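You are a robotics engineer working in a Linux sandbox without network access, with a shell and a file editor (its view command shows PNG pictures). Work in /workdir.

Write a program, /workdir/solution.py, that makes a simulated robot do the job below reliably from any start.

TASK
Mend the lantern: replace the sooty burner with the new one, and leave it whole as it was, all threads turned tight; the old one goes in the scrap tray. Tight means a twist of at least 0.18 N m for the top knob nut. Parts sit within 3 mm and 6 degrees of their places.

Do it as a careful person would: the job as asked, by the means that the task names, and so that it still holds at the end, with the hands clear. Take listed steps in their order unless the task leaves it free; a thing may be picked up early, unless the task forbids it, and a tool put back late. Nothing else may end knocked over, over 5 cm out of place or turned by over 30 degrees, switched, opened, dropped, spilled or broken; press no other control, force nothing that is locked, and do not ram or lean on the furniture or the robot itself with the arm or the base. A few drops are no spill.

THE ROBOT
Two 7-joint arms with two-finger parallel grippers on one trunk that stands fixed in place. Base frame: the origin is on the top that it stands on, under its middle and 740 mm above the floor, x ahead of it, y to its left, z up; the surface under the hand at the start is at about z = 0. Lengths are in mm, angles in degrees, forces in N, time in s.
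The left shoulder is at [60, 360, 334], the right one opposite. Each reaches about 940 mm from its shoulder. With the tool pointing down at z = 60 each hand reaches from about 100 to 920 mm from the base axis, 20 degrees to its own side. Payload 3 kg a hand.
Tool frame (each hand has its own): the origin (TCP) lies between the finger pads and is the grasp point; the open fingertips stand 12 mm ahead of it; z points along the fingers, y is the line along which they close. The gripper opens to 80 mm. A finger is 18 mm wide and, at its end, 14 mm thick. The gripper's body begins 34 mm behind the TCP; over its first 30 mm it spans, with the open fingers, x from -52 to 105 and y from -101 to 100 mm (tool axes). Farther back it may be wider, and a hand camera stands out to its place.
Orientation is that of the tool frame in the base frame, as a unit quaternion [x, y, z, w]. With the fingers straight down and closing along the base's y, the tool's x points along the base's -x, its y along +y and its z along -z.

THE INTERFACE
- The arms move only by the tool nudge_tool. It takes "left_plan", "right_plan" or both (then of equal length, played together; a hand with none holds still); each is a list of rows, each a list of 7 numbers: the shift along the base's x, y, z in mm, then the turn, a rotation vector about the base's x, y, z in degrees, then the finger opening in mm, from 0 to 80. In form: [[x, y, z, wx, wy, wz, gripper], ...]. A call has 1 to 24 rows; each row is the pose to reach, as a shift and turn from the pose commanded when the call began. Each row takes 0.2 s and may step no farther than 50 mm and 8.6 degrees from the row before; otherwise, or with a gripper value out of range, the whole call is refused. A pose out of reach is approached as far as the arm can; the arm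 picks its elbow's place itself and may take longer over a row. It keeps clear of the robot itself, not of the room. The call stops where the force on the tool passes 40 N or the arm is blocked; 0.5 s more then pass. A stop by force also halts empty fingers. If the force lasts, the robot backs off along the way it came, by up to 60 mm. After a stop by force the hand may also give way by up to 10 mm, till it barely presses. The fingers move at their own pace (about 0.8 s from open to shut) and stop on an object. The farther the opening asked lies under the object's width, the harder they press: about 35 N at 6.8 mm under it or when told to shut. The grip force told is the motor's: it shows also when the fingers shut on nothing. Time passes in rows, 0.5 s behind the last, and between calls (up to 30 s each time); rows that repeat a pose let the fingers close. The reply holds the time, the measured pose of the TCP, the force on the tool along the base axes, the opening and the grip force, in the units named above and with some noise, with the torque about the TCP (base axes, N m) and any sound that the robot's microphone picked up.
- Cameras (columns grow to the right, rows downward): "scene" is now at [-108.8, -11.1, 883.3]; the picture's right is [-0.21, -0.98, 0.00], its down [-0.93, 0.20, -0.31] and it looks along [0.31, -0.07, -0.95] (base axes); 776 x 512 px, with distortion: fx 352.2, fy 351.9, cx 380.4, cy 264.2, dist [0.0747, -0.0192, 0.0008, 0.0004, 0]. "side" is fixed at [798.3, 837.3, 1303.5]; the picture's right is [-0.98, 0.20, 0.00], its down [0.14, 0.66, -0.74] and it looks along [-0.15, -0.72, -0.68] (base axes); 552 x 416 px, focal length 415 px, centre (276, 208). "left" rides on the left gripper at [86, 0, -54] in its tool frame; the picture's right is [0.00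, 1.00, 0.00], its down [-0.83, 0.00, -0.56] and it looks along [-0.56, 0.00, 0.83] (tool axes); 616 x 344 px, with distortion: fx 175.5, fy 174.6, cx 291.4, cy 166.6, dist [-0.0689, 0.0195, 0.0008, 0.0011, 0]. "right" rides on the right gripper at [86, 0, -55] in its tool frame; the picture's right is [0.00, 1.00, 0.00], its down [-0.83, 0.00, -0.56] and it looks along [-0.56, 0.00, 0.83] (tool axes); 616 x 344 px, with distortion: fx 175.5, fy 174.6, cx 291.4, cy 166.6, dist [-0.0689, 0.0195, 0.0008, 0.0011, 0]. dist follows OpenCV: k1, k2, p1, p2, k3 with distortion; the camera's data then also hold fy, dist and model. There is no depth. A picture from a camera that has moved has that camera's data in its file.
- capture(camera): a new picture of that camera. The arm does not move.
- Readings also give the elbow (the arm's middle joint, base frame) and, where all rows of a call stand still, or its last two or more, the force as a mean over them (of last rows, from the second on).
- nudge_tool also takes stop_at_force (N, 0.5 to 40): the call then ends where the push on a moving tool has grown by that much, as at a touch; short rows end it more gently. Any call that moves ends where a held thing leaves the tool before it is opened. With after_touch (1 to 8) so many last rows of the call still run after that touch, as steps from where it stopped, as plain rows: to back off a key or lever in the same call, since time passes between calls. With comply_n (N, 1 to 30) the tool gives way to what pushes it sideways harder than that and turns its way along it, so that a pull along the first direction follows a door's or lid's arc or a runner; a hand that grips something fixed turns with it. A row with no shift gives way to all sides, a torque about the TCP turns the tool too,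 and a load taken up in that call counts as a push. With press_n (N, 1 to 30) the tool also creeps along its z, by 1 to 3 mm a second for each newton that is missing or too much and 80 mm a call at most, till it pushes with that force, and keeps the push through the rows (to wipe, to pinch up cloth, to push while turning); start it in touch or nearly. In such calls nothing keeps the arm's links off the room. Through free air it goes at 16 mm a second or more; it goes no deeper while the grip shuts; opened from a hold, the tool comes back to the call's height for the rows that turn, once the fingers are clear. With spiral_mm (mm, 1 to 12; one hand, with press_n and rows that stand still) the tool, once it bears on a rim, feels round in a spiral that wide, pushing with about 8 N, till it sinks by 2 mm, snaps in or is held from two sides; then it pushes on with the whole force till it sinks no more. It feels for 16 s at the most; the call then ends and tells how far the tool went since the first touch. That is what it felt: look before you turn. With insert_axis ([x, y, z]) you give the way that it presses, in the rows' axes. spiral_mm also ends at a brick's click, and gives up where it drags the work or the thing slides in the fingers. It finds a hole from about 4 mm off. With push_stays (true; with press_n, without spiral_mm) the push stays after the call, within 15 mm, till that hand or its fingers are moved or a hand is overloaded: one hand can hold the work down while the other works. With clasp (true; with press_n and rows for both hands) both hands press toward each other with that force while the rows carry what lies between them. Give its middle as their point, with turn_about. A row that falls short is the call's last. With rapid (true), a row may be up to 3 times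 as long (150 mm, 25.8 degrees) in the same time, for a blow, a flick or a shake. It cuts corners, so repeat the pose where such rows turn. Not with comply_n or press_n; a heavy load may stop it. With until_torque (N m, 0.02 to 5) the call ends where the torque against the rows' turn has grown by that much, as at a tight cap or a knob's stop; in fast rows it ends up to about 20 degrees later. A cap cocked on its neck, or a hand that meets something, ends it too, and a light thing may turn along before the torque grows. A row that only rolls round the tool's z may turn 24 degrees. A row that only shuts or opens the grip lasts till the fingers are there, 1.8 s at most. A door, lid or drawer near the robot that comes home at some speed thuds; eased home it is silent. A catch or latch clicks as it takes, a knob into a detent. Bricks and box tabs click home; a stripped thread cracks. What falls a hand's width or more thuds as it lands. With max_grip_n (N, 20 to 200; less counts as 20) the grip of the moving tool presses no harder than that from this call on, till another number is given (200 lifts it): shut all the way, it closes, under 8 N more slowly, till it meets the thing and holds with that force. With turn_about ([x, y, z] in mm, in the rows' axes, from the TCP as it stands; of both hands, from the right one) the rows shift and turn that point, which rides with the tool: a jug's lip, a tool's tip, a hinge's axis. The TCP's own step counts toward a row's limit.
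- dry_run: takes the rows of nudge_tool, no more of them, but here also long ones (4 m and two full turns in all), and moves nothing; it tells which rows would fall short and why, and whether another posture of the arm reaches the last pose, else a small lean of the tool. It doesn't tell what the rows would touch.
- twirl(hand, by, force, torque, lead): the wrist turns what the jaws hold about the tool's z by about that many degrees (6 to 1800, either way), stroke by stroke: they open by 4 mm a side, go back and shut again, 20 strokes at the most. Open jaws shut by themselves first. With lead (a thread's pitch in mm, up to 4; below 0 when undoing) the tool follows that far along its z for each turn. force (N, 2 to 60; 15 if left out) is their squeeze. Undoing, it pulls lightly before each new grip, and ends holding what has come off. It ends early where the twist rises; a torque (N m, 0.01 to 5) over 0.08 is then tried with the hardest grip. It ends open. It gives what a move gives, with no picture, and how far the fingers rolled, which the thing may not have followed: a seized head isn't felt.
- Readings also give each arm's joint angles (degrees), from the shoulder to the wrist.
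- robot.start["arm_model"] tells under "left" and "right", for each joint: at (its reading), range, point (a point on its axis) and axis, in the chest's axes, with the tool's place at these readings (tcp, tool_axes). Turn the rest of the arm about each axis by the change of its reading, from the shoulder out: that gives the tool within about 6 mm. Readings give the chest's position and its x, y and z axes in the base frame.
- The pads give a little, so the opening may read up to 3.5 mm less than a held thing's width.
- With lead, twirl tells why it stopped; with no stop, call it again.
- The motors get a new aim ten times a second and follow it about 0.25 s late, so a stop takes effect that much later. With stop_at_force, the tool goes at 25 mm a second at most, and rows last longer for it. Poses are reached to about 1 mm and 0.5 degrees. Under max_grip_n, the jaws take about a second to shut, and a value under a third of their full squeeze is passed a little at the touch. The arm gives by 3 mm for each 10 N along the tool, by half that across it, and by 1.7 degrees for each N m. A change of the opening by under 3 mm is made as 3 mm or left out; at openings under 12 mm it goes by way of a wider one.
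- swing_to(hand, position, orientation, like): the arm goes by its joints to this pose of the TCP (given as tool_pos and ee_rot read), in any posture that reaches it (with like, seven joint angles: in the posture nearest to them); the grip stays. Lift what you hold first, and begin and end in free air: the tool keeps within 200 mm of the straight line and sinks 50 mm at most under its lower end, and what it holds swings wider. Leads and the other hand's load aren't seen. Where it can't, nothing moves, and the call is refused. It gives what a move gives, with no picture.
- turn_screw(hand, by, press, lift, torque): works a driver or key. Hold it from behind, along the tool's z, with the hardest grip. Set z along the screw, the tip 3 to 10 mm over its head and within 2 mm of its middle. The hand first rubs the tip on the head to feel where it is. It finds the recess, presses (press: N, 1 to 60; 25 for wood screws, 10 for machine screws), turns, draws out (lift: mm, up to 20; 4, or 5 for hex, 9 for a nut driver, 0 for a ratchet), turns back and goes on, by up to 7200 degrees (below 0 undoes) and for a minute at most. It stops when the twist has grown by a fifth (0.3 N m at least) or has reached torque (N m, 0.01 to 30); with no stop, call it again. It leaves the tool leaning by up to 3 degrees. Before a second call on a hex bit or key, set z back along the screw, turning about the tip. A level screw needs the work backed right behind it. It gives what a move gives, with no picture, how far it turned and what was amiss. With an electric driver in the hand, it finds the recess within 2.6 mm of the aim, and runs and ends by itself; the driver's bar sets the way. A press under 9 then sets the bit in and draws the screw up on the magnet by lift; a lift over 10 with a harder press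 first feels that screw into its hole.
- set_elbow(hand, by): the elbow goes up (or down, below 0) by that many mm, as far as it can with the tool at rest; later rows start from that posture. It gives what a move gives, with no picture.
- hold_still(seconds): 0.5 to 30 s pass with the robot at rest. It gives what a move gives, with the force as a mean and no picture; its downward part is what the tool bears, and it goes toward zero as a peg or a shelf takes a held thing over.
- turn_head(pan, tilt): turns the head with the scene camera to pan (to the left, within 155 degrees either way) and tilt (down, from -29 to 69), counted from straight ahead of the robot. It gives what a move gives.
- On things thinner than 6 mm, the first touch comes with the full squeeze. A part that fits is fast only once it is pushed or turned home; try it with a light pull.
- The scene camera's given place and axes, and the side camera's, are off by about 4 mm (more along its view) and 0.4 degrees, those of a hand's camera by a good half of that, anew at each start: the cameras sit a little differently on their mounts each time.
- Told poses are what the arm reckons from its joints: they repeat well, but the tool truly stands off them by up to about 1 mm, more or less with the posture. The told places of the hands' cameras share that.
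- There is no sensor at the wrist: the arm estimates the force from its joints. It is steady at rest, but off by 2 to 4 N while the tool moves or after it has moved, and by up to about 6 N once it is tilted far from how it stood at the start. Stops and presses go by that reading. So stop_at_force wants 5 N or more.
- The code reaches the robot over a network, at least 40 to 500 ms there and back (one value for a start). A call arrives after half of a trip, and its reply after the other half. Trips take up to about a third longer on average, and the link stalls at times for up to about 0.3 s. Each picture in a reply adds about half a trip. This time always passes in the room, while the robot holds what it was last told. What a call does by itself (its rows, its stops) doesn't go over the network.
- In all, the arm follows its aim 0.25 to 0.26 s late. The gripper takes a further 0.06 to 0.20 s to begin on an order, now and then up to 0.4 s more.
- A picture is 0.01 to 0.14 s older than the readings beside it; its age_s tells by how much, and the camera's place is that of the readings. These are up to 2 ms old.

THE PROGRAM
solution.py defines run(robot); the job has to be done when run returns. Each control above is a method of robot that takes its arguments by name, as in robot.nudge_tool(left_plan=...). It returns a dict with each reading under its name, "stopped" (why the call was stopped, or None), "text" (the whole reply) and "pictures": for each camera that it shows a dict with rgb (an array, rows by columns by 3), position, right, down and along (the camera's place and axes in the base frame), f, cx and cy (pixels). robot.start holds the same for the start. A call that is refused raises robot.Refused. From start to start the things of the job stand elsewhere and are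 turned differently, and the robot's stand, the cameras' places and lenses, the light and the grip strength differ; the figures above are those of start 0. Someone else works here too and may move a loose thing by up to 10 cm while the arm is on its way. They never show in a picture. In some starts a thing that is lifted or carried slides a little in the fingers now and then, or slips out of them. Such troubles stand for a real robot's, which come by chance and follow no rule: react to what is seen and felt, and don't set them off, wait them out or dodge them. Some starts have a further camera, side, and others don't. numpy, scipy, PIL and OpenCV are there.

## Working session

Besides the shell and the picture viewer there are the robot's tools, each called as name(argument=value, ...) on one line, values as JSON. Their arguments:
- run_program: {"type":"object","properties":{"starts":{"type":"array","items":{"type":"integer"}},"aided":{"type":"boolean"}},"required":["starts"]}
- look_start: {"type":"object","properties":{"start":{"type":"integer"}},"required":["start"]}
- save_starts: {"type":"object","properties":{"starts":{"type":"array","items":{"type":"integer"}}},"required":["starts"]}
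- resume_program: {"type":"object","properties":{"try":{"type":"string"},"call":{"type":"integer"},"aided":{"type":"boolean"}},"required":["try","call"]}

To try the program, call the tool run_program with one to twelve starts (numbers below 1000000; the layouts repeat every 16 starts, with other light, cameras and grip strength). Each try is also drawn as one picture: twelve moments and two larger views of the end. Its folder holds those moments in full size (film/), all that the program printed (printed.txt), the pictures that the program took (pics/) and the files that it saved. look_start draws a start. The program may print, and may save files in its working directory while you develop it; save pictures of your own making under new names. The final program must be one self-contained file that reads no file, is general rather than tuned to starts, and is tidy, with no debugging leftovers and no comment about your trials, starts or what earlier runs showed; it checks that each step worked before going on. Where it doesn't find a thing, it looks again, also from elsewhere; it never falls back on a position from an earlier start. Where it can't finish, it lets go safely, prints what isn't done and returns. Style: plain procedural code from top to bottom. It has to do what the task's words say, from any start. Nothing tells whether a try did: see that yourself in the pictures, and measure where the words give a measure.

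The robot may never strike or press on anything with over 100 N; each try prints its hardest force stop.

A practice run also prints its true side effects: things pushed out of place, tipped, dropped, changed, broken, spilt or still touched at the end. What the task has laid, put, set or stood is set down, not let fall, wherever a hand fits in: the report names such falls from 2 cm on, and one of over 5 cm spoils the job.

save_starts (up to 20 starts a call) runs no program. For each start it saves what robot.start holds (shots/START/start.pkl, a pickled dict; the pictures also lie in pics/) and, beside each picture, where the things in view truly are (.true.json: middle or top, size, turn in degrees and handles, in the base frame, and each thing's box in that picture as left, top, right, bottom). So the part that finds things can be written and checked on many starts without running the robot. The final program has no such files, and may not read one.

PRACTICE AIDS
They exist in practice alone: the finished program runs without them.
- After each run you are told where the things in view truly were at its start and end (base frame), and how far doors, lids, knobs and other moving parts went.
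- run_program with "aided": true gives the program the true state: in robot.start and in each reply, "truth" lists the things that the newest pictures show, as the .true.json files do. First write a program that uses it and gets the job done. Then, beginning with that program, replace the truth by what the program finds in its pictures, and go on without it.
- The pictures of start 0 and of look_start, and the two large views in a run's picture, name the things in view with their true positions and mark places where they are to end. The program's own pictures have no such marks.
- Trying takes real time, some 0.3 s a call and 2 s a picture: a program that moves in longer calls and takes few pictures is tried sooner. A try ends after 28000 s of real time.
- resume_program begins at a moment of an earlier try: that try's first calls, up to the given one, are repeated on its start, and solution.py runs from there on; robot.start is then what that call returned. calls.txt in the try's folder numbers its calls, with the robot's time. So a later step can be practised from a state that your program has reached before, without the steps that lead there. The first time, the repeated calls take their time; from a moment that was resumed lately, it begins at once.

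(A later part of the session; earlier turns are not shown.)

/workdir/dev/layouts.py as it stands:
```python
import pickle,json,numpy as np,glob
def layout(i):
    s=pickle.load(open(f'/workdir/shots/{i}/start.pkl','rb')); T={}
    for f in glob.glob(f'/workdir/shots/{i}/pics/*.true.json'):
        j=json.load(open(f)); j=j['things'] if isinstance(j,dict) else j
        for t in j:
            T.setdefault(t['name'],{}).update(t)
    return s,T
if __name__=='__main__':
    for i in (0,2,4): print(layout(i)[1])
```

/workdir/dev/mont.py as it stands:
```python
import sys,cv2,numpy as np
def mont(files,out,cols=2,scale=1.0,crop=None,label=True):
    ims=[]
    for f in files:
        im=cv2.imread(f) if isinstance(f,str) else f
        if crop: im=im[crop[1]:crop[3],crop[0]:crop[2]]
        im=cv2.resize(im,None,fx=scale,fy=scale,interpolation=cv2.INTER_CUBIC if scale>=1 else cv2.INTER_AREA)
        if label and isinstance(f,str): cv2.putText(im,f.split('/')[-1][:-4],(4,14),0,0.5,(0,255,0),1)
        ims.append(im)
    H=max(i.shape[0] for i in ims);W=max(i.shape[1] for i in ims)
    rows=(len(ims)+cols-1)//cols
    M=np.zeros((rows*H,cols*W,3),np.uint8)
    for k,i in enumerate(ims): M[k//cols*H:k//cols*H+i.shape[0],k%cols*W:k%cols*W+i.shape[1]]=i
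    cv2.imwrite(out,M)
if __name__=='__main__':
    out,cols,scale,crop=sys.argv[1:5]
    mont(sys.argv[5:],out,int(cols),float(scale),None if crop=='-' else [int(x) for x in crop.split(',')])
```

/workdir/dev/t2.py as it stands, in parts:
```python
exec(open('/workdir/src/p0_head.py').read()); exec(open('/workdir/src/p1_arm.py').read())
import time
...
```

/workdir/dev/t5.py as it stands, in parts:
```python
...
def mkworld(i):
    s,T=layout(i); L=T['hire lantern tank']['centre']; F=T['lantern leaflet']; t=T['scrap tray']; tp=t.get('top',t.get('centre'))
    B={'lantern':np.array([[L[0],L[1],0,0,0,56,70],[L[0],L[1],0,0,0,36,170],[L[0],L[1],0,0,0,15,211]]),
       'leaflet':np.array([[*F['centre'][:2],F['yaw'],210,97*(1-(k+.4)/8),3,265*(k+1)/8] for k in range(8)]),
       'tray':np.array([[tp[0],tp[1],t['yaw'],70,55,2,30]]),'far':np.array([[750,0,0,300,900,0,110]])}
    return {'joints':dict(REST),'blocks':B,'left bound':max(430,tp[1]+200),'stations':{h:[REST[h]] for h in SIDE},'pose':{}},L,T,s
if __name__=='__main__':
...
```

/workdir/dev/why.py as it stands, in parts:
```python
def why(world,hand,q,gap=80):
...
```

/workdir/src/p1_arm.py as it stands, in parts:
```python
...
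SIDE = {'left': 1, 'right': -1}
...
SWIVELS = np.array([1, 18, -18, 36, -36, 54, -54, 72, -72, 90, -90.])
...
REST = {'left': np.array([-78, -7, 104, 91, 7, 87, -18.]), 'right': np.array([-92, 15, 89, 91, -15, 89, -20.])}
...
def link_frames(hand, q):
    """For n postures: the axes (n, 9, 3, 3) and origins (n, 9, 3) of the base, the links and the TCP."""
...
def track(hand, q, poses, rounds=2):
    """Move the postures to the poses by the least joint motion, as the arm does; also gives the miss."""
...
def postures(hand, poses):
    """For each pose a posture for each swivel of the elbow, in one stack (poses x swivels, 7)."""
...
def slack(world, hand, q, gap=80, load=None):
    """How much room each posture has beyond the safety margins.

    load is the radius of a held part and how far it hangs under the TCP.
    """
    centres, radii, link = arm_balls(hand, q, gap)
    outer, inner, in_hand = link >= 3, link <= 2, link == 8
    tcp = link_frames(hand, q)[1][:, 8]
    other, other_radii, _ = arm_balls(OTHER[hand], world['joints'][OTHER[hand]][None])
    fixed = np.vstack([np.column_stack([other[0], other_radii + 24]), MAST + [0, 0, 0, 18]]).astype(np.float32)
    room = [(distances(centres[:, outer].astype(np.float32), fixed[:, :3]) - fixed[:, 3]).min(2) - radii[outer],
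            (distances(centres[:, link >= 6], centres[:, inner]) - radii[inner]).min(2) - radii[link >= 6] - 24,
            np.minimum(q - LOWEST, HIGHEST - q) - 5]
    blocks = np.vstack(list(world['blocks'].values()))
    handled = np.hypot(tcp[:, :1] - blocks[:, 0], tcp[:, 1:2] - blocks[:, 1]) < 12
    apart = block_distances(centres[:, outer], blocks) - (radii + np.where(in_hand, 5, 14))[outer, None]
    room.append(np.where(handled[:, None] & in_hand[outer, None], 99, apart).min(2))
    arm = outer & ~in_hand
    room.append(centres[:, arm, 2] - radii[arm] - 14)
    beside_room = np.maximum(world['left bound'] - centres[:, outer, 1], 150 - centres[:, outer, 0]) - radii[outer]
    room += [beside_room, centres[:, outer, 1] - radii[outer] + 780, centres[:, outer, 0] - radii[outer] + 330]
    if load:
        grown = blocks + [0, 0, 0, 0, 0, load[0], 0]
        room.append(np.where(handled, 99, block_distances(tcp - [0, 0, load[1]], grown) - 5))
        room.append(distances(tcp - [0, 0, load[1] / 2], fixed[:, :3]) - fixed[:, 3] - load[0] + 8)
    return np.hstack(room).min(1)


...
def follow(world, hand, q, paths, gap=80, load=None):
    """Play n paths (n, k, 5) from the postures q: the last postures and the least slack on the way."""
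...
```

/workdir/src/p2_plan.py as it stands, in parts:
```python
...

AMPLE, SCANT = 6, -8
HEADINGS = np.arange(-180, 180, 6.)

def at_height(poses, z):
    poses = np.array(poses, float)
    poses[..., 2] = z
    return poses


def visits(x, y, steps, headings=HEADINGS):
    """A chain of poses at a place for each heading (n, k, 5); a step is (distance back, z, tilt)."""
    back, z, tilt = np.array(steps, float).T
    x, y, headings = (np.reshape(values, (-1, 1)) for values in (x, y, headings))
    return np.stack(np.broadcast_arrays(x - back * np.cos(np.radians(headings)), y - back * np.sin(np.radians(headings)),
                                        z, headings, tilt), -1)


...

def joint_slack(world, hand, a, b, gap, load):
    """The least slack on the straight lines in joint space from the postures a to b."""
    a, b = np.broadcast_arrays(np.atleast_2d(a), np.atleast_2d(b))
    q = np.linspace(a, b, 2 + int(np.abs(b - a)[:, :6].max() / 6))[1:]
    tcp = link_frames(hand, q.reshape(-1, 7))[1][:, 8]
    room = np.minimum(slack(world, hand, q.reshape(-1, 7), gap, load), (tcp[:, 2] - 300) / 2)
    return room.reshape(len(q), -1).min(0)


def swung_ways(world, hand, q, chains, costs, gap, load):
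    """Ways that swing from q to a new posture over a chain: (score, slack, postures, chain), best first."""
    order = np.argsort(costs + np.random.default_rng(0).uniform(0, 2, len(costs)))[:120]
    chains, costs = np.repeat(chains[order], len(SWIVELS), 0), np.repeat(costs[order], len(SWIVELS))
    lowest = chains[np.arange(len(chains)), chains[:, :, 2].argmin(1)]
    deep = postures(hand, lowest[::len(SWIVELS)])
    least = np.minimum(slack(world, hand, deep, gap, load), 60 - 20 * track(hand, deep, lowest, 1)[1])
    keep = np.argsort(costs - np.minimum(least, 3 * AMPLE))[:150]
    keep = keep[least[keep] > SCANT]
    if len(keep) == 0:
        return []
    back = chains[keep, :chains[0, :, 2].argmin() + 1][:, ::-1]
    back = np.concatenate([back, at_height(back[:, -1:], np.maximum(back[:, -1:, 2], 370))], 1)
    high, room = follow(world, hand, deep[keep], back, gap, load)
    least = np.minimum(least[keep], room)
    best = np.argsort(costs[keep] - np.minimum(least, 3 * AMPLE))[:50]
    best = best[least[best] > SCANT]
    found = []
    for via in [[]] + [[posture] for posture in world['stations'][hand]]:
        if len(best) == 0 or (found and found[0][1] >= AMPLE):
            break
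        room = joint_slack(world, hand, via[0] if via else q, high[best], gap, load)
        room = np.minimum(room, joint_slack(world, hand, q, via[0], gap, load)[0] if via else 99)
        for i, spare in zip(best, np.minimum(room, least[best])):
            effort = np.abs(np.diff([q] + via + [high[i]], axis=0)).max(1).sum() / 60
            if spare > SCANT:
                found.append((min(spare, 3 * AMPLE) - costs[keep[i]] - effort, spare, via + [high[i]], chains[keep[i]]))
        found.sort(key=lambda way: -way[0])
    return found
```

```bash
cd /workdir/dev && sed -i 's/0,0,0,15,211\]/0,0,0,15,200]/' t5.py && cat > t6.py <<'E'
exec(open('t5.py').read().split('if __name__')[0]); exec(open('why.py').read())
def worst(w,h,a,b,gap=80):
    Q=np.linspace(a,b,30); s=slack(w,h,Q,gap); k=s.argmin(); return k,why(w,h,Q[k],gap),int(link_frames(h,Q)[1][:,8,2].min())
for i in (11,15,5):
    w,L,T,s=mkworld(i); q0={h:np.array(s[h+'_joint angles'],float) for h in SIDE}; print(i,q0['left'],worst(w,'left',q0['left'],REST['left']))
for i,h in ((3,'left'),(5,'left'),(14,'left'),(15,'left'),(13,'right'),(7,'right'),(12,'left')):
    w,L,T,s=mkworld(i); print('--',i,L)
    P=np.array([[L[0],L[1],204,90,0.]]); Q=postures(h,P); ok=slack(w,h,Q,40)
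    for q,o in zip(Q,ok):
        if o>-8:
            q1,r=follow(w,h,q[None],np.array([[P[0],at_height(P[0],370)]]),40,(15,16))
            print(q,int(o),why(w,h,q,40),'| up',int(r[0]),why(w,h,q1[0],40),'| swing',worst(w,h,REST[h],q1[0],40))
E
python3 t6.py
```

```text
11 [  5.  -6.   4. 125.   0.  61.   9.] (np.int64(0), 'wall:-17 q4:44 leaflet8:98', 335)
15 [37. 25.  3. 83. -1. 72. 40.] (np.int64(17), 'wall:-8 q4:77 mast3z617r22:271', 342)
5 [33. 15.  5. 88. -1. 77. 38.] (np.int64(15), 'wall:1 q4:78 mast3z617r22:257', 406)
-- 3 [105.0, -157.0, 99.0]
[ 90.   6.  -5. 132.   1.  42.  -5.] 7 mast5z436r22:7 q4:37 wall:50 | up 11 mast5z566r22:28 wall:44 q4:49 | swing (np.int64(29), 'mast5z566r22:28 wall:44 q4:49', 369)
[ 20.  13.  65. 132. -17.  44.   7.] 22 mast5z436r22:23 q4:37 wall:46 | up 0 mast5z591r22:1 q4:49 wall:64 | swing (np.int64(29), 'mast5z591r22:1 q4:49 wall:64', 370)
[  6.  35.  82. 130. -44.  54.  26.] 39 q4:39 wall:40 mast5z384r22:46 | up 1 wall:1 q4:50 mast5z540r22:66 | swing (np.int64(20), 'wall:-18 q3:53 other8-2:157', 370)
[  4.  54.  88. 128. -60.  68.  35.] 39 wall:39 q2:40 mast5z384r22:64 | up 16 wall:17 q2:45 mast5z540r22:83 | swing (np.int64(17), 'wall:-33 q3:53 leaflet8:176', 369)
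[  5.  71.  94. 126. -72.  82.  40.] 23 q2:23 wall:43 other8-1:66 | up 24 q2:30 wall:39 other8-2:86 | swing (np.int64(16), 'wall:-45 q3:52 leaflet8:182', 369)
[  7.  88.  99. 126. -83.  96.  43.] 6 q2:6 wall:52 other8-1:66 | up 8 q2:16 wall:68 other8-2:86 | swing (np.int64(14), 'wall:-54 q3:50 leaflet8:194', 369)
-- 5 [81.0, -149.0, 99.0]
[ 18.  12.  70. 134. -16.  43.   9.] 1 mast5z384r22:1 q4:35 wall:41 | up -29 mast5z540r22:-29 q4:40 other8-2:74 | swing (np.int64(29), 'mast5z540r22:-29 q4:40 other8-2:74', 287)
[  6.  35.  84. 131. -45.  54.  29.] 27 mast5z384r22:27 q4:38 wall:40 | up 0 wall:1 mast5z566r22:47 q4:49 | swing (np.int64(20), 'wall:-20 q3:52 leaflet8:144', 370)
[  5.  54.  89. 129. -61.  68.  38.] 39 q4:40 wall:42 mast5z384r22:45 | up 19 wall:19 q2:44 mast5z540r22:64 | swing (np.int64(17), 'wall:-33 q3:52 leaflet8:151', 369)
[  6.  71.  94. 128. -72.  82.  43.] 23 q2:23 wall:48 mast5z384r22:55 | up 24 q2:29 wall:43 mast5z540r22:77 | swing (np.int64(16), 'wall:-44 q3:51 leaflet8:163', 369)
[  8.  88.  99. 127. -83.  96.  46.] 6 q2:6 leaflet4:45 wall:58 | up 8 q2:15 wall:73 leaflet4:84 | swing (np.int64(14), 'wall:-54 q3:49 leaflet8:182', 369)
-- 14 [108.0, -140.0, 99.0]
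[ 91.   3.  -6. 136.   0.  41.  -6.] 1 mast5z436r22:2 q4:33 wall:44 | up 7 mast5z566r22:26 wall:41 q4:45 | swing (np.int64(29), 'mast5z566r22:26 wall:41 q4:45', 369)
[ 11.  11.  74. 135. -16.  43.   6.] 16 mast5z384r22:17 q4:34 wall:35 | up -350 mast5z462r22:8 q4:35 wall:42 | swing (np.int64(29), 'mast5z462r22:8 q4:35 wall:42', 234)
[  1.  35.  86. 133. -45.  54.  26.] 27 wall:28 q4:36 mast5z384r22:46 | up -10 wall:-11 q4:48 mast5z540r22:67 | swing (np.int64(21), 'wall:-26 q3:50 leaflet8:146', 370)
[  0.  54.  90. 131. -61.  67.  35.] 26 wall:27 q4:38 mast5z384r22:64 | up 4 wall:4 q2:44 mast5z540r22:83 | swing (np.int64(18), 'wall:-38 q3:52 leaflet8:148', 369)
[  2.  71.  95. 129. -72.  82.  40.] 22 q2:23 wall:31 mast5z384r22:74 | up 24 wall:27 q2:29 mast5z540r22:97 | swing (np.int64(16), 'wall:-49 q3:51 leaflet8:161', 369)
[  4.  88. 100. 129. -82.  96.  43.] 6 q2:6 wall:40 leaflet4:44 | up 7 q2:15 wall:56 leaflet4:90 | swing (np.int64(15), 'wall:-58 q3:49 leaflet8:174', 369)
-- 15 [27.0, -142.0, 99.0]
[ 10.  54.  90. 131. -61.  67.  45.] 4 mast5z384r22:5 q4:38 wall:58 | up 8 mast5z566r22:23 wall:35 q2:44 | swing (np.int64(16), 'wall:-29 q3:52 leaflet8:154', 369)
[ 11.  71.  95. 129. -72.  82.  50.] 15 mast5z384r22:15 q2:23 wall:68 | up 20 q2:29 mast5z566r22:37 wall:63 | swing (np.int64(15), 'wall:-40 q3:51 leaflet8:166', 369)
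[ 13.  88. 100. 129. -82.  96.  52.] 6 q2:6 mast8z255r22:19 leaflet4:53 | up 7 q2:15 mast8z410r22:44 wall:95 | swing (np.int64(13), 'wall:-49 q3:49 leaflet8:184', 369)
-- 13 [129.0, 128.0, 99.0]
[  75.    2.    7.  138.   -0.   41. -188.] 15 mast5z436r22:15 q7:16 other8-2:38 | up -12 other6-3:-13 q7:15 mast5z566r22:37 | swing (np.int64(15), 'other6-8:-83 q4:60 leaflet8:98', 369)
[   1.   10.   80.  137.  -15.   42. -177.] 26 q7:27 mast5z384r22:28 other8-2:38 | up -133 other8-2:24 q7:28 mast5z436r22:36 | swing (np.int64(16), 'other6-8:-67 q4:54 leaflet8:77', 246)
[ -17.  -10.  100.  137.   15.   42. -199.] 3 mast5z462r22:3 q7:5 other8-2:38 | up -143 q7:4 mast5z488r22:5 other8-2:24 | swing (np.int64(15), 'other6-8:-75 q4:55 leaflet8:77', 246)
[  -4.   35.   88.  134.  -45.   54. -156.] 34 q4:35 other8-2:38 mast5z384r22:61 | up -12 other6-3:-13 q7:43 mast5z540r22:82 | swing (np.int64(17), 'other6-8:-61 q3:56 leaflet8:120', 370)
[  -4.   54.   91.  132.  -61.   67. -147.] 36 q4:37 other8-2:38 lantern7:76 | up -12 other6-3:-13 q2:43 mast5z540r22:98 | swing (np.int64(17), 'other6-8:-63 q3:57 leaflet8:110', 369)
[  -2.   71.   95.  131.  -72.   82. -142.] 22 q2:23 other8-2:38 lantern7:76 | up -12 other6-3:-13 q2:29 lantern8:99 | swing (np.int64(17), 'other6-8:-65 q2:50 leaflet8:103', 369)
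[  -0.   88.  100.  131.  -82.   96. -139.] 5 q2:6 other8-2:38 leaflet4:71 | up -12 other6-3:-13 q2:15 lantern8:99 | swing (np.int64(16), 'other6-8:-70 q2:43 leaflet8:104', 369)
-- 7 [204.0, 44.0, 99.0]
[ 111.  -11.  -42.  149.  -11.   39. -191.] 12 q7:13 lantern7:76 mast5z384r22:79 | up 15 q7:18 other6-5:57 lantern8:99 | swing (np.int64(17), 'other6-5:-47 q4:52 leaflet8:126', 369)
[ -41.   23.  109.  148.  -32.   45. -177.] 21 q4:21 lantern7:76 mast8z229r22:100 | up 23 q7:29 other6-5:57 lantern8:99 | swing (np.int64(17), 'other8-8:-29 q3:46 leaflet8:115', 369)
[ -32.   39.  101.  146.  -49.   55. -164.] 23 q4:23 lantern7:76 mast8z229r22:100 | up 24 q3:35 other6-5:57 lantern8:99 | swing (np.int64(19), 'other6-8:-24 q3:47 leaflet8:102', 369)
[ -27.   56.   99.  144.  -62.   68. -156.] 24 q4:25 lantern7:76 mast8z229r22:100 | up 26 q4:37 other6-5:57 lantern8:99 | swing (np.int64(19), 'other6-8:-29 q3:49 leaflet8:95', 369)
[ -24.   73.   99.  143.  -72.   82. -151.] 21 q2:21 lantern7:76 mast8z229r22:100 | up 22 q2:25 other6-5:57 lantern8:99 | swing (np.int64(18), 'other6-8:-33 q2:46 leaflet8:88', 366)
[ -21.   90.  102.  142.  -81.   97. -148.] 4 q2:4 lantern7:76 mast8z229r22:100 | up 5 q2:12 other6-5:57 lantern8:99 | swing (np.int64(18), 'other6-8:-36 q2:38 leaflet8:88', 365)
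-- 12 [139.0, -105.0, 99.0]
[ 91.  -2. -11. 142.  -0.  40.  -9.] 19 mast5z436r22:20 q4:27 wall:43 | up 5 wall:6 q4:40 mast5z566r22:49 | swing (np.int64(27), 'wall:5 q4:43 mast5z591r22:68', 369)
[ -3. -13.  84. 141.  20.  42. -24.] 2 mast5z462r22:3 q4:28 lantern7:76 | up 3 mast5z591r22:8 q4:41 lantern8:99 | swing (np.int64(29), 'mast5z591r22:8 q4:41 lantern8:99', 370)
[-16.  13.  96. 141. -20.  42.   5.] 10 wall:11 q4:28 mast5z384r22:36 | up -26 wall:-27 q4:33 mast5z462r22:57 | swing (np.int64(29), 'wall:-27 q4:33 mast5z462r22:57', 287)
[-11.  36.  92. 138. -47.  54.  24.] -2 wall:-3 q4:31 mast5z384r22:69 | up -17 wall:-18 q4:32 mast5z410r22:74 | swing (np.int64(22), 'wall:-30 q4:43 leaflet8:78', 245)
[ -9.  54.  94. 136. -61.  67.  32.] -7 wall:-8 q4:33 mast8z255r22:75 | up -17 wall:-17 q4:34 mast8z307r22:81 | swing (np.int64(19), 'wall:-50 q4:49 leaflet8:61', 245)
[ -7.  72.  97. 135. -72.  82.  38.] -5 wall:-6 q2:22 mast8z255r22:75 | up -10 wall:-8 q2:28 mast8z410r22:98 | swing (np.int64(18), 'wall:-61 q3:48 leaflet8:152', 369)
[ -5.  89. 100. 134. -82.  96.  40.] 3 wall:3 q2:5 mast8z255r22:75 | up 6 q2:14 wall:22 mast8z410r22:98 | swing (np.int64(16), 'wall:-68 q3:47 leaflet8:164', 369)
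```

```bash
cd /workdir && ls runs/ | tr '\n' ' '; ls runs/020*/pics runs/020*/film | head -40; cat solution.py | tail -20
```

```text
002_start1 003_start1 004_start9 005_start1 006_start1 007_start1 008_start1 009_start1 010_start1 011_start1 012_start1 013_start1 014_start1 015_start1 016_start1 017_start1 018_start1 019_start1 020_start0 020_start1 runs/020_start0/film:
00_0s.png
01_0s.png
02_2s.png
03_2s.png
04_2s.png
05_4s.png
06_4s.png
07_7s.png
08_7s.png
09_7s.png
10_7s.png
11_7s.png

runs/020_start0/pics:
000_left.json
000_left.png
000_right.json
000_right.png
000_scene.json
000_scene.png
000_side.json
000_side.png
002_scene.json
002_scene.png
004_scene.json
004_scene.png
006_scene.json
006_scene.png

runs/020_start1/film:
00_0s.png
01_0s.png
02_2s.png
03_2s.png
04_2s.png
05_4s.png
06_4s.png
07_6s.png
08_6s.png
def run(robot):
    for pan,tilt in ((80,45),(130,45),(60,15)):
        robot.turn_head(pan=pan,tilt=tilt); robot.capture(camera='scene')
```

```bash
cd /workdir && python3 dev/mont.py pics/m.png 2 1 - runs/020_start0/pics/00[246]_scene.png runs/020_start0/pics/000_side.png
```

```text
(no output)
```

View /workdir/pics/m.png

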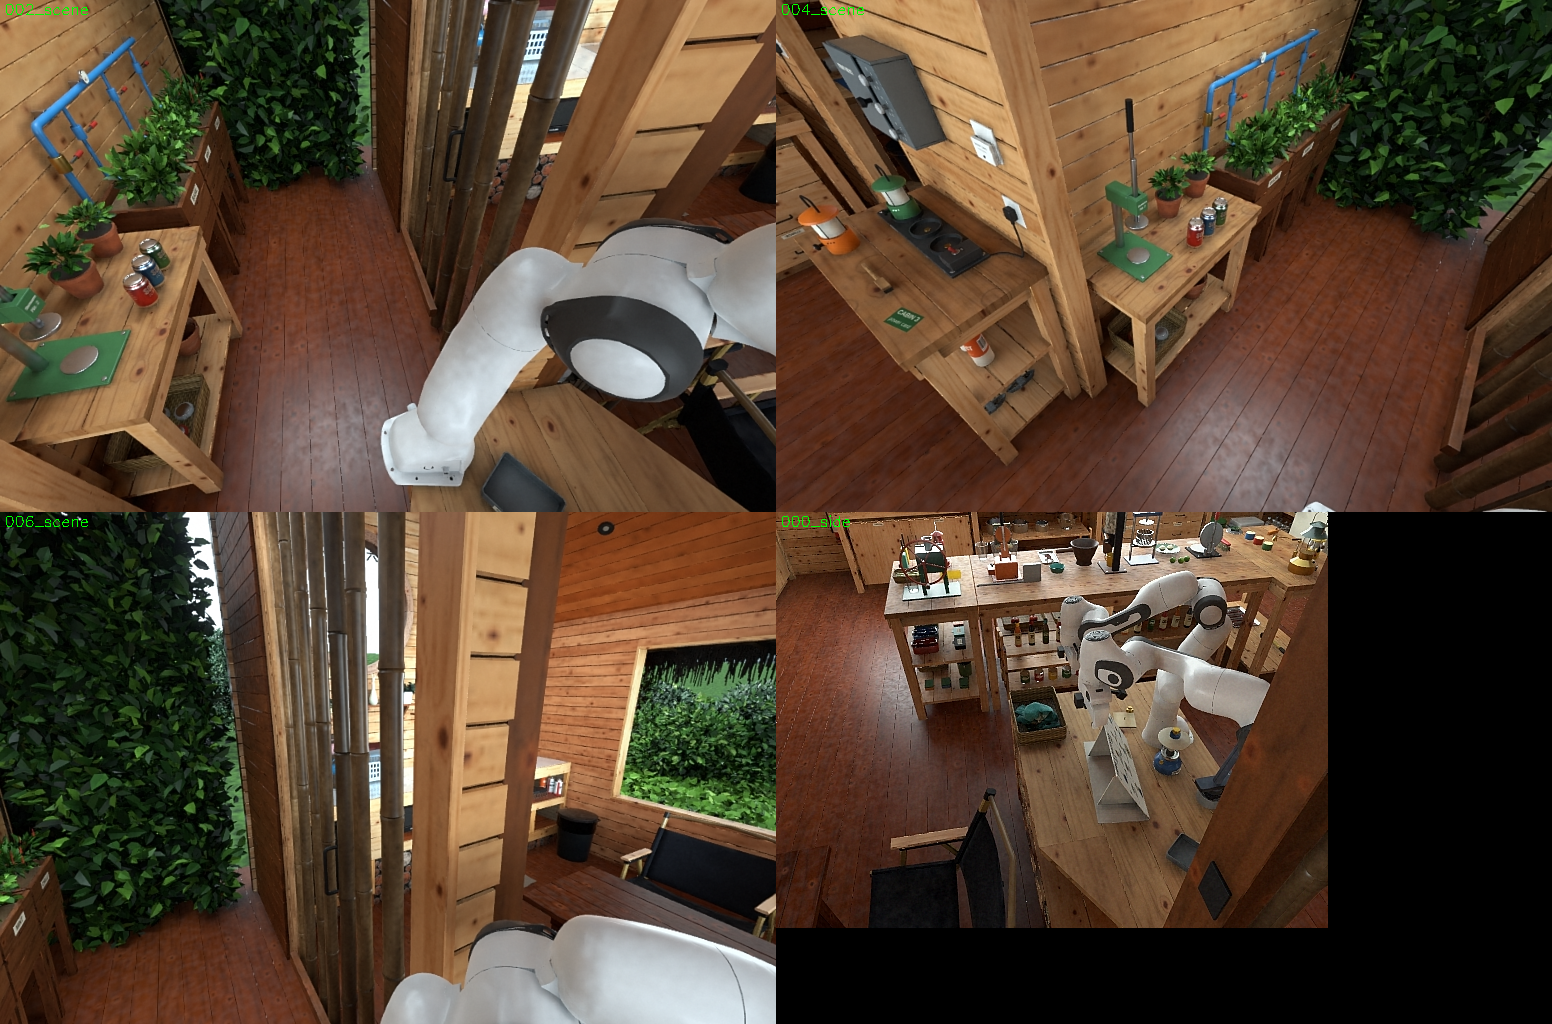

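```bash
cd /workdir && python3 - <<'E'
s=open('src/p1_arm.py').read()
import re
s=re.sub(r"REST = \{.*","REST = {'left': np.array([-80, -4, 98, 42, 0, 40, -20.]), 'right': np.array([-90, 12, 85, 48, 0, 42, -20.])}",s)
s=s.replace("""    beside_room = np.maximum(world['left bound'] - centres[:, outer, 1], 150 - centres[:, outer, 0]) - radii[outer]
    room += [beside_room, centres[:, outer, 1] - radii[outer] + 780, centres[:, outer, 0] - radii[outer] + 330]
""","""    room += [780 - np.abs(centres[:, outer, 1]) - radii[outer], centres[:, outer, 0] - radii[outer] + 330]
""")
open('src/p1_arm.py','w').write(s)
s=open('src/p2_plan.py').read()
a=s.index('def joint_slack')
s=s[:a]+'''def joint_slack(world, hand, a, b, gap, load):
    """The least slack on the straight lines in joint space from the postures a to b."""
    a, b = np.broadcast_arrays(np.atleast_2d(a), np.atleast_2d(b))
    q = np.linspace(a, b, 2 + int(np.abs(b - a)[:, :6].max() / 7))[1:]
    tcp = link_frames(hand, q.reshape(-1, 7))[1][:, 8]
    room = np.minimum(slack(world, hand, q.reshape(-1, 7), gap, load), (tcp[:, 2] - 270) / 2)
    return room.reshape(len(q), -1).min(0)


def joint_ways(world, hand, q, goals, rooms, gap, load):
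    """Ways in joint space from q to the goals, straight or by a posture between: (goal number, slack, postures)."""
    direct = np.minimum(rooms, joint_slack(world, hand, q, goals, gap, load))
    found = [(i, direct[i], [goal]) for i, goal in enumerate(goals)]
    if direct.max() < min(rooms.max(), 2 * AMPLE):
        numbers = np.resize(np.arange(min(len(goals), 12)), 600)
        vias = (q + goals[numbers]) / 2 + world['dice'].normal(0, [30, 25, 30, 25, 20, 20, 20], (len(numbers), 7))
        least = np.minimum(rooms[numbers], slack(world, hand, vias, gap, load) - AMPLE)
        for ends, count in ((np.tile(q, (len(vias), 1)), 160), (goals[numbers], 80)):
            order = np.argsort(-least)
            best = order[:count]
            least[order[count:]] = -99
            pair = (ends[best], vias[best]) if count == 160 else (vias[best], ends[best])
            least[best] = np.minimum(least[best], joint_slack(world, hand, *pair, gap, load))
        found += [(i, room, [via, goals[i]]) for i, room, via in zip(numbers, least, vias)]
    return [way for way in found if way[1] > SCANT]


def high_postures(world, hand, chains, costs, gap, load):
    """Postures above the chains from which they can be played: postures, slack and chain numbers, best first."""
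    numbers = np.argsort(costs + world['dice'].uniform(0, 2, len(costs)))[:120]
    bottom = chains[0, :, 2].argmin()
    q = postures(hand, chains[numbers, bottom])
    numbers = np.repeat(numbers, len(SWIVELS))
    least = np.minimum(slack(world, hand, q, gap, load), 60 - 20 * track(hand, q, chains[numbers, bottom], 1)[1])
    keep = np.argsort(costs[numbers] - np.minimum(least, 3 * AMPLE))[:150]
    back = chains[numbers[keep], bottom::-1]
    back = np.concatenate([back, at_height(back[:, -1:], np.maximum(back[:, -1:, 2], SWING_HEIGHT))], 1)
    q, room = follow(world, hand, q[keep], back, gap, load)
    least, numbers = np.minimum(least[keep], room), numbers[keep]
    best = np.argsort(costs[numbers] - np.minimum(least, 3 * AMPLE))[:40]
    best = best[least[best] > SCANT]
    return q[best], least[best], numbers[best]


def swung_ways(world, hand, q, chains, costs, gap, load):
    """Ways that swing from q to a new posture over a chain: (score, slack, postures, chain), best first."""
    high, rooms, numbers = high_postures(world, hand, chains, costs, gap, load)
    found = []
    for i, room, way in joint_ways(world, hand, q, high, rooms, gap, load) if len(high) else []:
        effort = np.abs(np.diff([q] + way, axis=0)).max(1).sum() / 60
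        found.append((min(room, 3 * AMPLE) - costs[numbers[i]] - effort, room, way, chains[numbers[i]]))
    return sorted(found, key=lambda way: -way[0])
'''
s=s.replace("AMPLE, SCANT = 6, -8","AMPLE, SCANT = 6, -8\nSWING_HEIGHT = 330")
open('src/p2_plan.py','w').write(s)
s=open('dev/t5.py').read()
s=s.replace("'far':np.array([[750,0,0,300,900,0,110]])","'far':np.array([[750,0,0,300,900,0,110]]),'wall':np.array([[172+500,max(442,tp[1]+215)+500,0,500,500,0,2000]])").replace("'left bound':max(430,tp[1]+200),'stations':{h:[REST[h]] for h in SIDE}","'dice':np.random.default_rng(0)")
open('dev/t5.py','w').write(s)
s=open('dev/why.py').read()
s='\n'.join(l for l in s.split('\n') if 'left bound' not in l)
open('dev/why.py','w').write(s)
E
cd dev && python3 t5.py
```

```text
 0 [(0, 31), (31, 0)] l nut: 12 h  84 v1 | l 50: 14 h-120 v1 | l 63: 12 h-132 v1 | r nut:    -        | r 50:  7 h-126 v1 | r 63: 12 h -96 v1 1.2
 1 [(31, 35), (35, 31)] l nut: 30 h  78 v1 | l 50: 16 h-174 v1 | l 63: 12 h-144 v1 | r nut:    -        | r 50: 16 h-114 v1 | r 63: 12 h-108 v1 1.3
 2 [(2, 32), (32, 2)] l nut: 17 h 102 v2 | l 50: 13 h-120 v1 | l 63: 12 h-138 v1 | r nut:    -        | r 50: 10 h-132 v1 | r 63: 12 h-102 v1 1.8
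 3 [(-6, 32), (32, -6)] l nut: 11 h  42 v2 | l 50: 14 h-126 v1 | l 63: 12 h-174 v2 | r nut:    -        | r 50: 16 h-108 v1 | r 63: 12 h-144 v1 2.2
 4 [(31, 37), (37, 31)] l nut: 22 h 108 v1 | l 50: 16 h 174 v1 | l 63:    -        | r nut:    -        | r 50: 15 h-126 v1 | r 63:    -        1.7
 5 [(-13, 37), (37, -13)] l nut: 11 h  42 v2 | l 50: 15 h-132 v1 | l 63:  0 h-108 v1 | r nut:    -        | r 50: 15 h-114 v1 | r 63:  0 h-108 v1 1.4
 6 [(29, 37), (37, 29)] l nut: 21 h  84 v1 | l 50: 16 h-144 v1 | l 63: 12 h-162 v1 | r nut:    -        | r 50:  4 h-114 v1 | r 63: 11 h -96 v1 1.2
 7 [(26, 37), (37, 26)] l nut:  9 h  72 v1 | l 50: 16 h 156 v1 | l 63: 12 h 138 v1 | r nut: 21 h  18 v1 | r 50: 16 h 156 v1 | r 63: 12 h 138 v1 1.3
 8 [(31, 18), (18, 31)] l nut: 11 h -24 v1 | l 50: 16 h-180 v1 | l 63: 12 h 174 v1 | r nut:    -        | r 50:  2 h-150 v1 | r 63:  0 h-168 v1 1.2
 9 [(1, 37), (37, 1)] l nut: 19 h  42 v2 | l 50: 15 h-114 v1 | l 63: 12 h-138 v1 | r nut:    -        | r 50: 16 h-126 v1 | r 63: 12 h-120 v1 1.8
10 [(31, 12), (12, 31)] l nut: 23 h  90 v1 | l 50: 16 h-144 v1 | l 63: 12 h-144 v1 | r nut:    -        | r 50:  4 h-114 v1 | r 63: 12 h -96 v1 1.2
11 [(10, 37), (37, 10)] l nut: 12 h 108 v1 | l 50: 16 h-180 v1 | l 63: 12 h-174 v1 | r nut: 11 h  12 v1 | r 50: 16 h-162 v1 | r 63: 12 h-156 v1 1.3
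12 [(6, 37), (37, 6)] l nut: 13 h  90 v1 | l 50: 13 h-144 v1 | l 63: 12 h-144 v1 | r nut: -1 h 174 v1 | r 50: 16 h-126 v1 | r 63: 12 h-144 v1 1.2
13 [(31, 37), (37, 31)] l nut: -5 h 108 v2 | l 50: 16 h 102 v1 | l 63: 12 h 144 v1 | r nut: 22 h -72 v1 | r 50: 16 h 174 v1 | r 63: 12 h 162 v1 1.7
14 [(-1, 30), (30, -1)] l nut:  7 h -42 v2 | l 50: 14 h-138 v1 | l 63:  7 h-150 v1 | r nut:    -        | r 50: 16 h-108 v1 | r 63:  7 h-150 v1 1.4
15 [(-24, 29), (29, -24)] l nut: 12 h -84 v2 | l 50: 16 h-168 v2 | l 63: 11 h 168 v2 | r nut:    -        | r 50:  4 h-156 v1 | r 63:  0 h-174 v1 2.3
```

```bash
cd /workdir/dev && cat > t7.py <<'E'
exec(open('t5.py').read().split('if __name__')[0]); exec(open('why.py').read())
for i in (4,5):
  w,L,T,s=mkworld(i); print(T['lantern leaflet'])
  for h in SIDE:
    c=visits(L[0],L[1],[(3,101,63)],np.arange(-180,180,4.))[:,0]; Q=postures(h,c); P=np.repeat(c,11,0); s=np.minimum(slack(w,h,Q,40),60-20*track(h,Q,P,1)[1])
    for k in np.argsort(-s)[:7]:
        q=Q[k][None]; out=[]
        for z0,z1 in ((101,150),(150,200),(200,245),(245,330)):
            q,r=follow(w,h,q,np.array([[at_height(P[k],z0),at_height(P[k],z1)]]),40); out.append(why(w,h,q[0],40).split()[0])
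        print(h,int(s[k]),P[k,3],Q[k],why(w,h,Q[k],40),out)
E
python3 t7.py
```

```text
{'name': 'lantern leaflet', 'centre': [345.0, -25.0, 133.0], 'size': [420.0, 193.0, 265.0], 'yaw': -86.0, 'tilt': 0, 'foot_top_z': [0.0, 265.0], 'box': [67, -105, 616, 86]}
left 11 144.0 [ 36.  53.  43. 101.   7.  86.  43.] leaflet6:11 other8-0:15 q2:41 ['other8-1:18', 'other8-2:22', 'other8-2:-0', 'other8-2:7']
left 9 144.0 [ 24.  66.  59. 101.  -8.  87.  55.] leaflet6:9 other8-0:15 q2:28 ['other8-1:18', 'other8-2:22', 'other8-2:-0', 'other8-2:7']
left 7 140.0 [ 26.  67.  58.  98. -10.  90.  53.] other8-1:8 leaflet6:15 q2:27 ['other8-1:14', 'other6-2:17', 'other8-2:-2', 'other8-2:3']
left 7 140.0 [38. 54. 43. 98.  5. 90. 41.] other8-1:8 leaflet6:24 q2:40 ['other8-1:14', 'other6-2:17', 'other8-2:-2', 'other8-2:3']
left 7 144.0 [ 53.  45.  23. 100.  21.  90.  32.] other5-2:7 leaflet6:11 q2:49 ['other5-2:7', 'other8-2:22', 'other8-2:-0', 'other8-2:7']
left 5 28.0 [ 48.  77.  73. 103. -87. 134.  -7.] mast5z281r22:6 other8-1:9 q2:17 ['mast5z333r22:5', 'other8-1:3', 'mast5z410r22:2', 'mast5z488r22:-0']
left 2 28.0 [ 54.  63.  61. 103. -75. 121.  -9.] mast5z307r22:3 other8-1:9 lantern7:25 ['mast5z359r22:-0', 'mast5z384r22:-5', 'mast5z436r22:-8', 'mast5z462r22:-12']
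right 2 8.0 [ 27.  63.  79. 167. -89. 124.   5.] q4:2 mast8z126r22:2 lantern7:25 ['q4:-0', 'q4:-1', 'self8-2:-21', 'self8-2:-38']
right 1 8.0 [ 32.  44.  79. 167. -82. 106.   4.] q4:2 mast8z126r22:2 lantern7:25 ['q4:-1', 'q4:-2', 'self8-2:-19', 'self8-2:-36']
right 0 8.0 [ 40.  21.  76. 168. -74.  84.  -0.] q4:1 mast8z126r22:2 lantern7:25 ['q4:-2', 'q4:-3', 'self8-2:-15', 'self8-2:-30']
right 0 12.0 [ 27.  62.  79. 169. -92. 124.   3.] q4:0 mast8z126r22:7 lantern7:25 ['q4:-3', 'q4:-3', 'self8-2:-25', 'self8-2:-43']
right 0 12.0 [ 31.  43.  80. 169. -85. 105.   2.] q4:-0 mast8z126r22:7 lantern7:25 ['q4:-3', 'q4:-4', 'self8-2:-23', 'self8-2:-41']
right 0 8.0 [ 73.   6.  48. 169. -66.  70.  -5.] q4:-0 mast8z126r22:2 lantern7:25 ['q4:-6', 'q4:-8', 'q4:-8', 'q4:-4']
right 0 8.0 [122.   4.  -0. 170. -63.  66.  -7.] q4:-1 mast8z126r22:2 lantern7:25 ['q4:-4', 'q4:-6', 'q4:-6', 'q4:-1']
{'name': 'lantern leaflet', 'centre': [370.0, -116.0, 133.0], 'size': [420.0, 193.0, 265.0], 'yaw': -77.0, 'tilt': 0, 'foot_top_z': [0.0, 265.0], 'box': [-138, -220, 363, 63]}
left 12 160.0 [ 31.  51.  45. 108.  16.  74.  46.] leaflet6:12 other8-0:16 q2:43 ['other8-1:20', 'other8-1:25', 'other8-2:6', 'other8-2:11']
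left 12 160.0 [ 18.  65.  60. 109.  -2.  72.  59.] leaflet6:12 other8-0:16 q2:29 ['other8-1:20', 'other8-1:25', 'other8-2:6', 'other8-2:11']
left 12 160.0 [ 73.  39.  -1. 106.  45.  88.  27.] leaflet6:12 other8-0:16 q2:55 ['other8-1:20', 'other8-1:25', 'other8-2:6', 'other8-2:11']
left 12 160.0 [ 49.  42.  25. 107.  31.  80.  35.] leaflet6:12 other8-0:16 q2:52 ['other8-1:20', 'other8-1:25', 'other8-2:6', 'other8-2:11']
left 11 156.0 [ 50.  43.  24. 104.  29.  82.  35.] other8-0:11 leaflet6:21 q2:51 ['other8-1:15', 'other8-1:21', 'other8-2:-0', 'other8-2:7']
left 11 156.0 [ 32.  52.  44. 106.  13.  77.  46.] other8-0:11 leaflet6:21 q2:42 ['other8-1:15', 'other8-1:21', 'other8-2:-0', 'other8-2:7']
left 11 156.0 [ 20.  65.  59. 106.  -4.  76.  58.] other8-0:11 leaflet6:20 q2:29 ['other8-1:15', 'other8-1:21', 'other8-2:-0', 'other8-2:7']
right 5 -4.0 [ 28.  65.  78. 162. -80. 124.  13.] mast8z152r22:6 q4:7 lantern7:25 ['mast8z203r22:4', 'q4:4', 'self8-2:-18', 'self8-2:-36']
right 5 -4.0 [ 33.  46.  77. 163. -74. 107.   9.] mast8z152r22:6 q4:6 lantern7:25 ['q4:3', 'q4:3', 'self8-2:-15', 'self8-2:-33']
right 4 0.0 [ 28.  64.  78. 164. -82. 124.  11.] q4:5 mast8z126r22:9 lantern7:25 ['q4:3', 'q4:2', 'self8-2:-23', 'self8-2:-41']
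right 4 -4.0 [ 42.  24.  73. 165. -65.  87.   3.] q4:4 mast8z152r22:6 lantern7:25 ['q4:1', 'q4:1', 'self8-2:-9', 'self8-2:-27']
right 4 0.0 [ 33.  45.  78. 165. -76. 106.   8.] q4:4 mast8z126r22:9 lantern7:25 ['q4:1', 'q4:1', 'self8-2:-20', 'self8-2:-39']
right 2 4.0 [ 28.  63.  79. 166. -85. 124.   9.] q4:3 mast8z126r22:12 self8-0:22 ['q4:1', 'q4:-0', 'self8-2:-27', 'self8-2:-46']
right 2 -4.0 [ 73.   8.  47. 166. -56.  72.  -4.] q4:3 mast8z152r22:6 lantern7:25 ['q4:-2', 'q4:-4', 'q4:-3', 'q4:1']
```

```bash
cd /workdir/dev && cat > t8.py <<'E'
exec(open('t5.py').read().split('if __name__')[0]); exec(open('why.py').read())
for i in range(16):
    w,L,T,s=mkworld(i); out=[]
    for name,steps,gap,load in (('nut',[(0,245,0),(0,204,0)],40,(15,16)),('50',[(94,245,50),(0,245,50),(0,278,50),(0,125,50)],75,None),('63',[(33,245,63),(3,245,63),(3,101,63)],40,(17,28))):
        r=[]
        for q1 in (-110,-90,-70,-50):
            w['joints']['right']=np.array([q1,12,-5-q1,48,0,42,-20.])
            c=visits(L[0],L[1],steps,np.arange(-180,180,4.)); f=high_postures(w,'left',c,np.zeros(len(c)),gap,load)
            r.append('%3d/%2d'%(f[1].max(),len(set(f[2][f[1]>3]))) if len(f[1]) else '   -  ')
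        out.append(name+' '+' '.join(r))
    print('%2d'%i,' | '.join(out))
E
python3 t8.py
```

```text
 0 nut  32/11  31/15  12/ 8    -   | 50  16/10  16/10  16/ 7  15/ 5 | 63  12/ 9  12/ 9  12/ 9  12/ 9
 1 nut  43/18  43/13  30/11  11/ 7 | 50  16/10  16/12  16/12  16/15 | 63  12/12  12/13  12/12  12/12
 2 nut  42/ 9  30/11   5/ 5    -   | 50  16/16  16/14  16/13  11/12 | 63  12/13  12/13  12/13  12/13
 3 nut  23/39  23/35  23/28  18/14 | 50  16/17  16/16  16/13  16/10 | 63  12/12  12/11  12/11  12/12
 4 nut  36/18  36/16  36/22  36/18 | 50  16/11  16/12  16/10  16/ 9 | 63   5/ 1    -     2/ 0  -5/ 0
 5 nut  23/24  23/22  23/23  23/20 | 50  16/16  16/16  16/14  16/10 | 63  12/ 4   3/ 1   0/ 0   0/ 0
 6 nut  21/10  24/10   7/ 6    -   | 50  16/14  16/15  16/11  10/ 8 | 63  12/13  12/11  12/10  12/10
 7 nut   9/40   9/40   9/40   9/40 | 50  16/11  16/ 9  16/13  16/12 | 63  12/11  12/11  12/11  12/11
 8 nut  11/40  11/40  11/40  11/40 | 50  16/ 8  16/ 8  16/ 8   9/ 6 | 63  12/ 6  12/ 5   8/ 3   8/ 3
 9 nut  42/21  42/17  26/11   7/ 6 | 50  16/15  16/17  16/16  16/16 | 63  12/16  12/15  12/14  12/14
10 nut  22/10  23/10   5/ 6    -   | 50  16/13  16/15  16/13   8/11 | 63  12/10  12/10  12/10  12/10
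11 nut  12/40  12/40  12/40  12/40 | 50  16/13  16/13  16/14  16/13 | 63  12/12  12/12  12/12  12/12
12 nut  19/40  19/40  19/40  19/40 | 50  16/12  16/16  16/16  16/15 | 63  12/11  12/ 8  12/ 6  12/ 5
13 nut  -5/ 0  -5/ 0  -5/ 0  -5/ 0 | 50  16/13  16/13  16/11  16/12 | 63  12/ 9  12/ 9  12/ 9  12/ 9
14 nut  22/40  22/40  22/40  22/38 | 50  16/14  16/15  16/15  16/14 | 63   9/ 2   9/ 2   9/ 2   9/ 2
15 nut  15/40  15/40  15/40  15/40 | 50  16/10  16/11  16/ 8   8/ 6 | 63  12/ 6  12/ 5   9/ 2  10/ 3
```

```bash
cd /workdir && grep -h DRY runs/*/printed.txt | cut -c1-700 | awk 'NR%4==1' | head -5; grep -h ">>" runs/*/printed.txt | cut -c1-420 | sort | uniq | awk 'NR%3==0' | head -14; grep -h REFUSED runs/*/printed.txt | cut -c1-300 | head -4
```

```text
DRY [ 164.6 -170.2  330. ] {'stopped': None, 'text': 'left hand would fall short: row 6 (row 6: the arm would meet the other arm; short by 6.0 mm and 0.0 degrees; no clear posture reaches the last pose from here; it does with the tool turned by [-15.0, 0.0, 0.0] degrees about the base axes)', 'left hand would fall short': 'row 6 (row 6: the arm would meet the other arm; short by 6.0 mm and 0.0 degrees; no clear posture reaches the last pose from here; it does with the tool turned by [-15.0, 0.0, 0.0] degrees about the base axes)', 'truth': [{'name': 'hire lantern tank', 'centre': [164.0, -171.0, 99.0], 'size': [112.0, 110.0, 198.0], 'yaw': -125.0, 'tilt': 0, 'foot_top_z': [0.0, 198.0]}, {'na
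   >> ["left joints allow a turn about the tool's z of: [190.0, -170.0]"]
   >> ["left joints allow a turn about the tool's z of: [220.0, -130.0]"]
   >> ["left joints allow a turn about the tool's z of: [240.0, -120.0]"]
   >> ["left joints allow a turn about the tool's z of: [240.0, -140.0]", 'the left tool went since the first touch: [-3.0, 0.8, -9.0]', 'stopped in row 2 (left hand): it sank and bears again, or is held from two sides; the commanded pose is now the measured one']
   >> ["left joints allow a turn about the tool's z of: [310.0, -50.0]"]
   >> ["left joints allow a turn about the tool's z of: [340.0, -20.0]", 'the left tool went since the first touch: [-4.9, 2.0, -1.5]']
   >> ['fingers rolled: -180.0', 'strokes: 3']
   >> ['fingers rolled: 360.0', 'strokes: 3']
   >> ['left hand out of reach, approached as far as the arm can: row 9 (row 9: the arm would meet the other arm; short by 6.0 mm and 0.0 degrees)', "left joints allow a turn about the tool's z of: [0.0, -20.0]"]
REFUSED [-50, -20, 0, 120, 0, 70, -20] it found no way there; nothing moved
```

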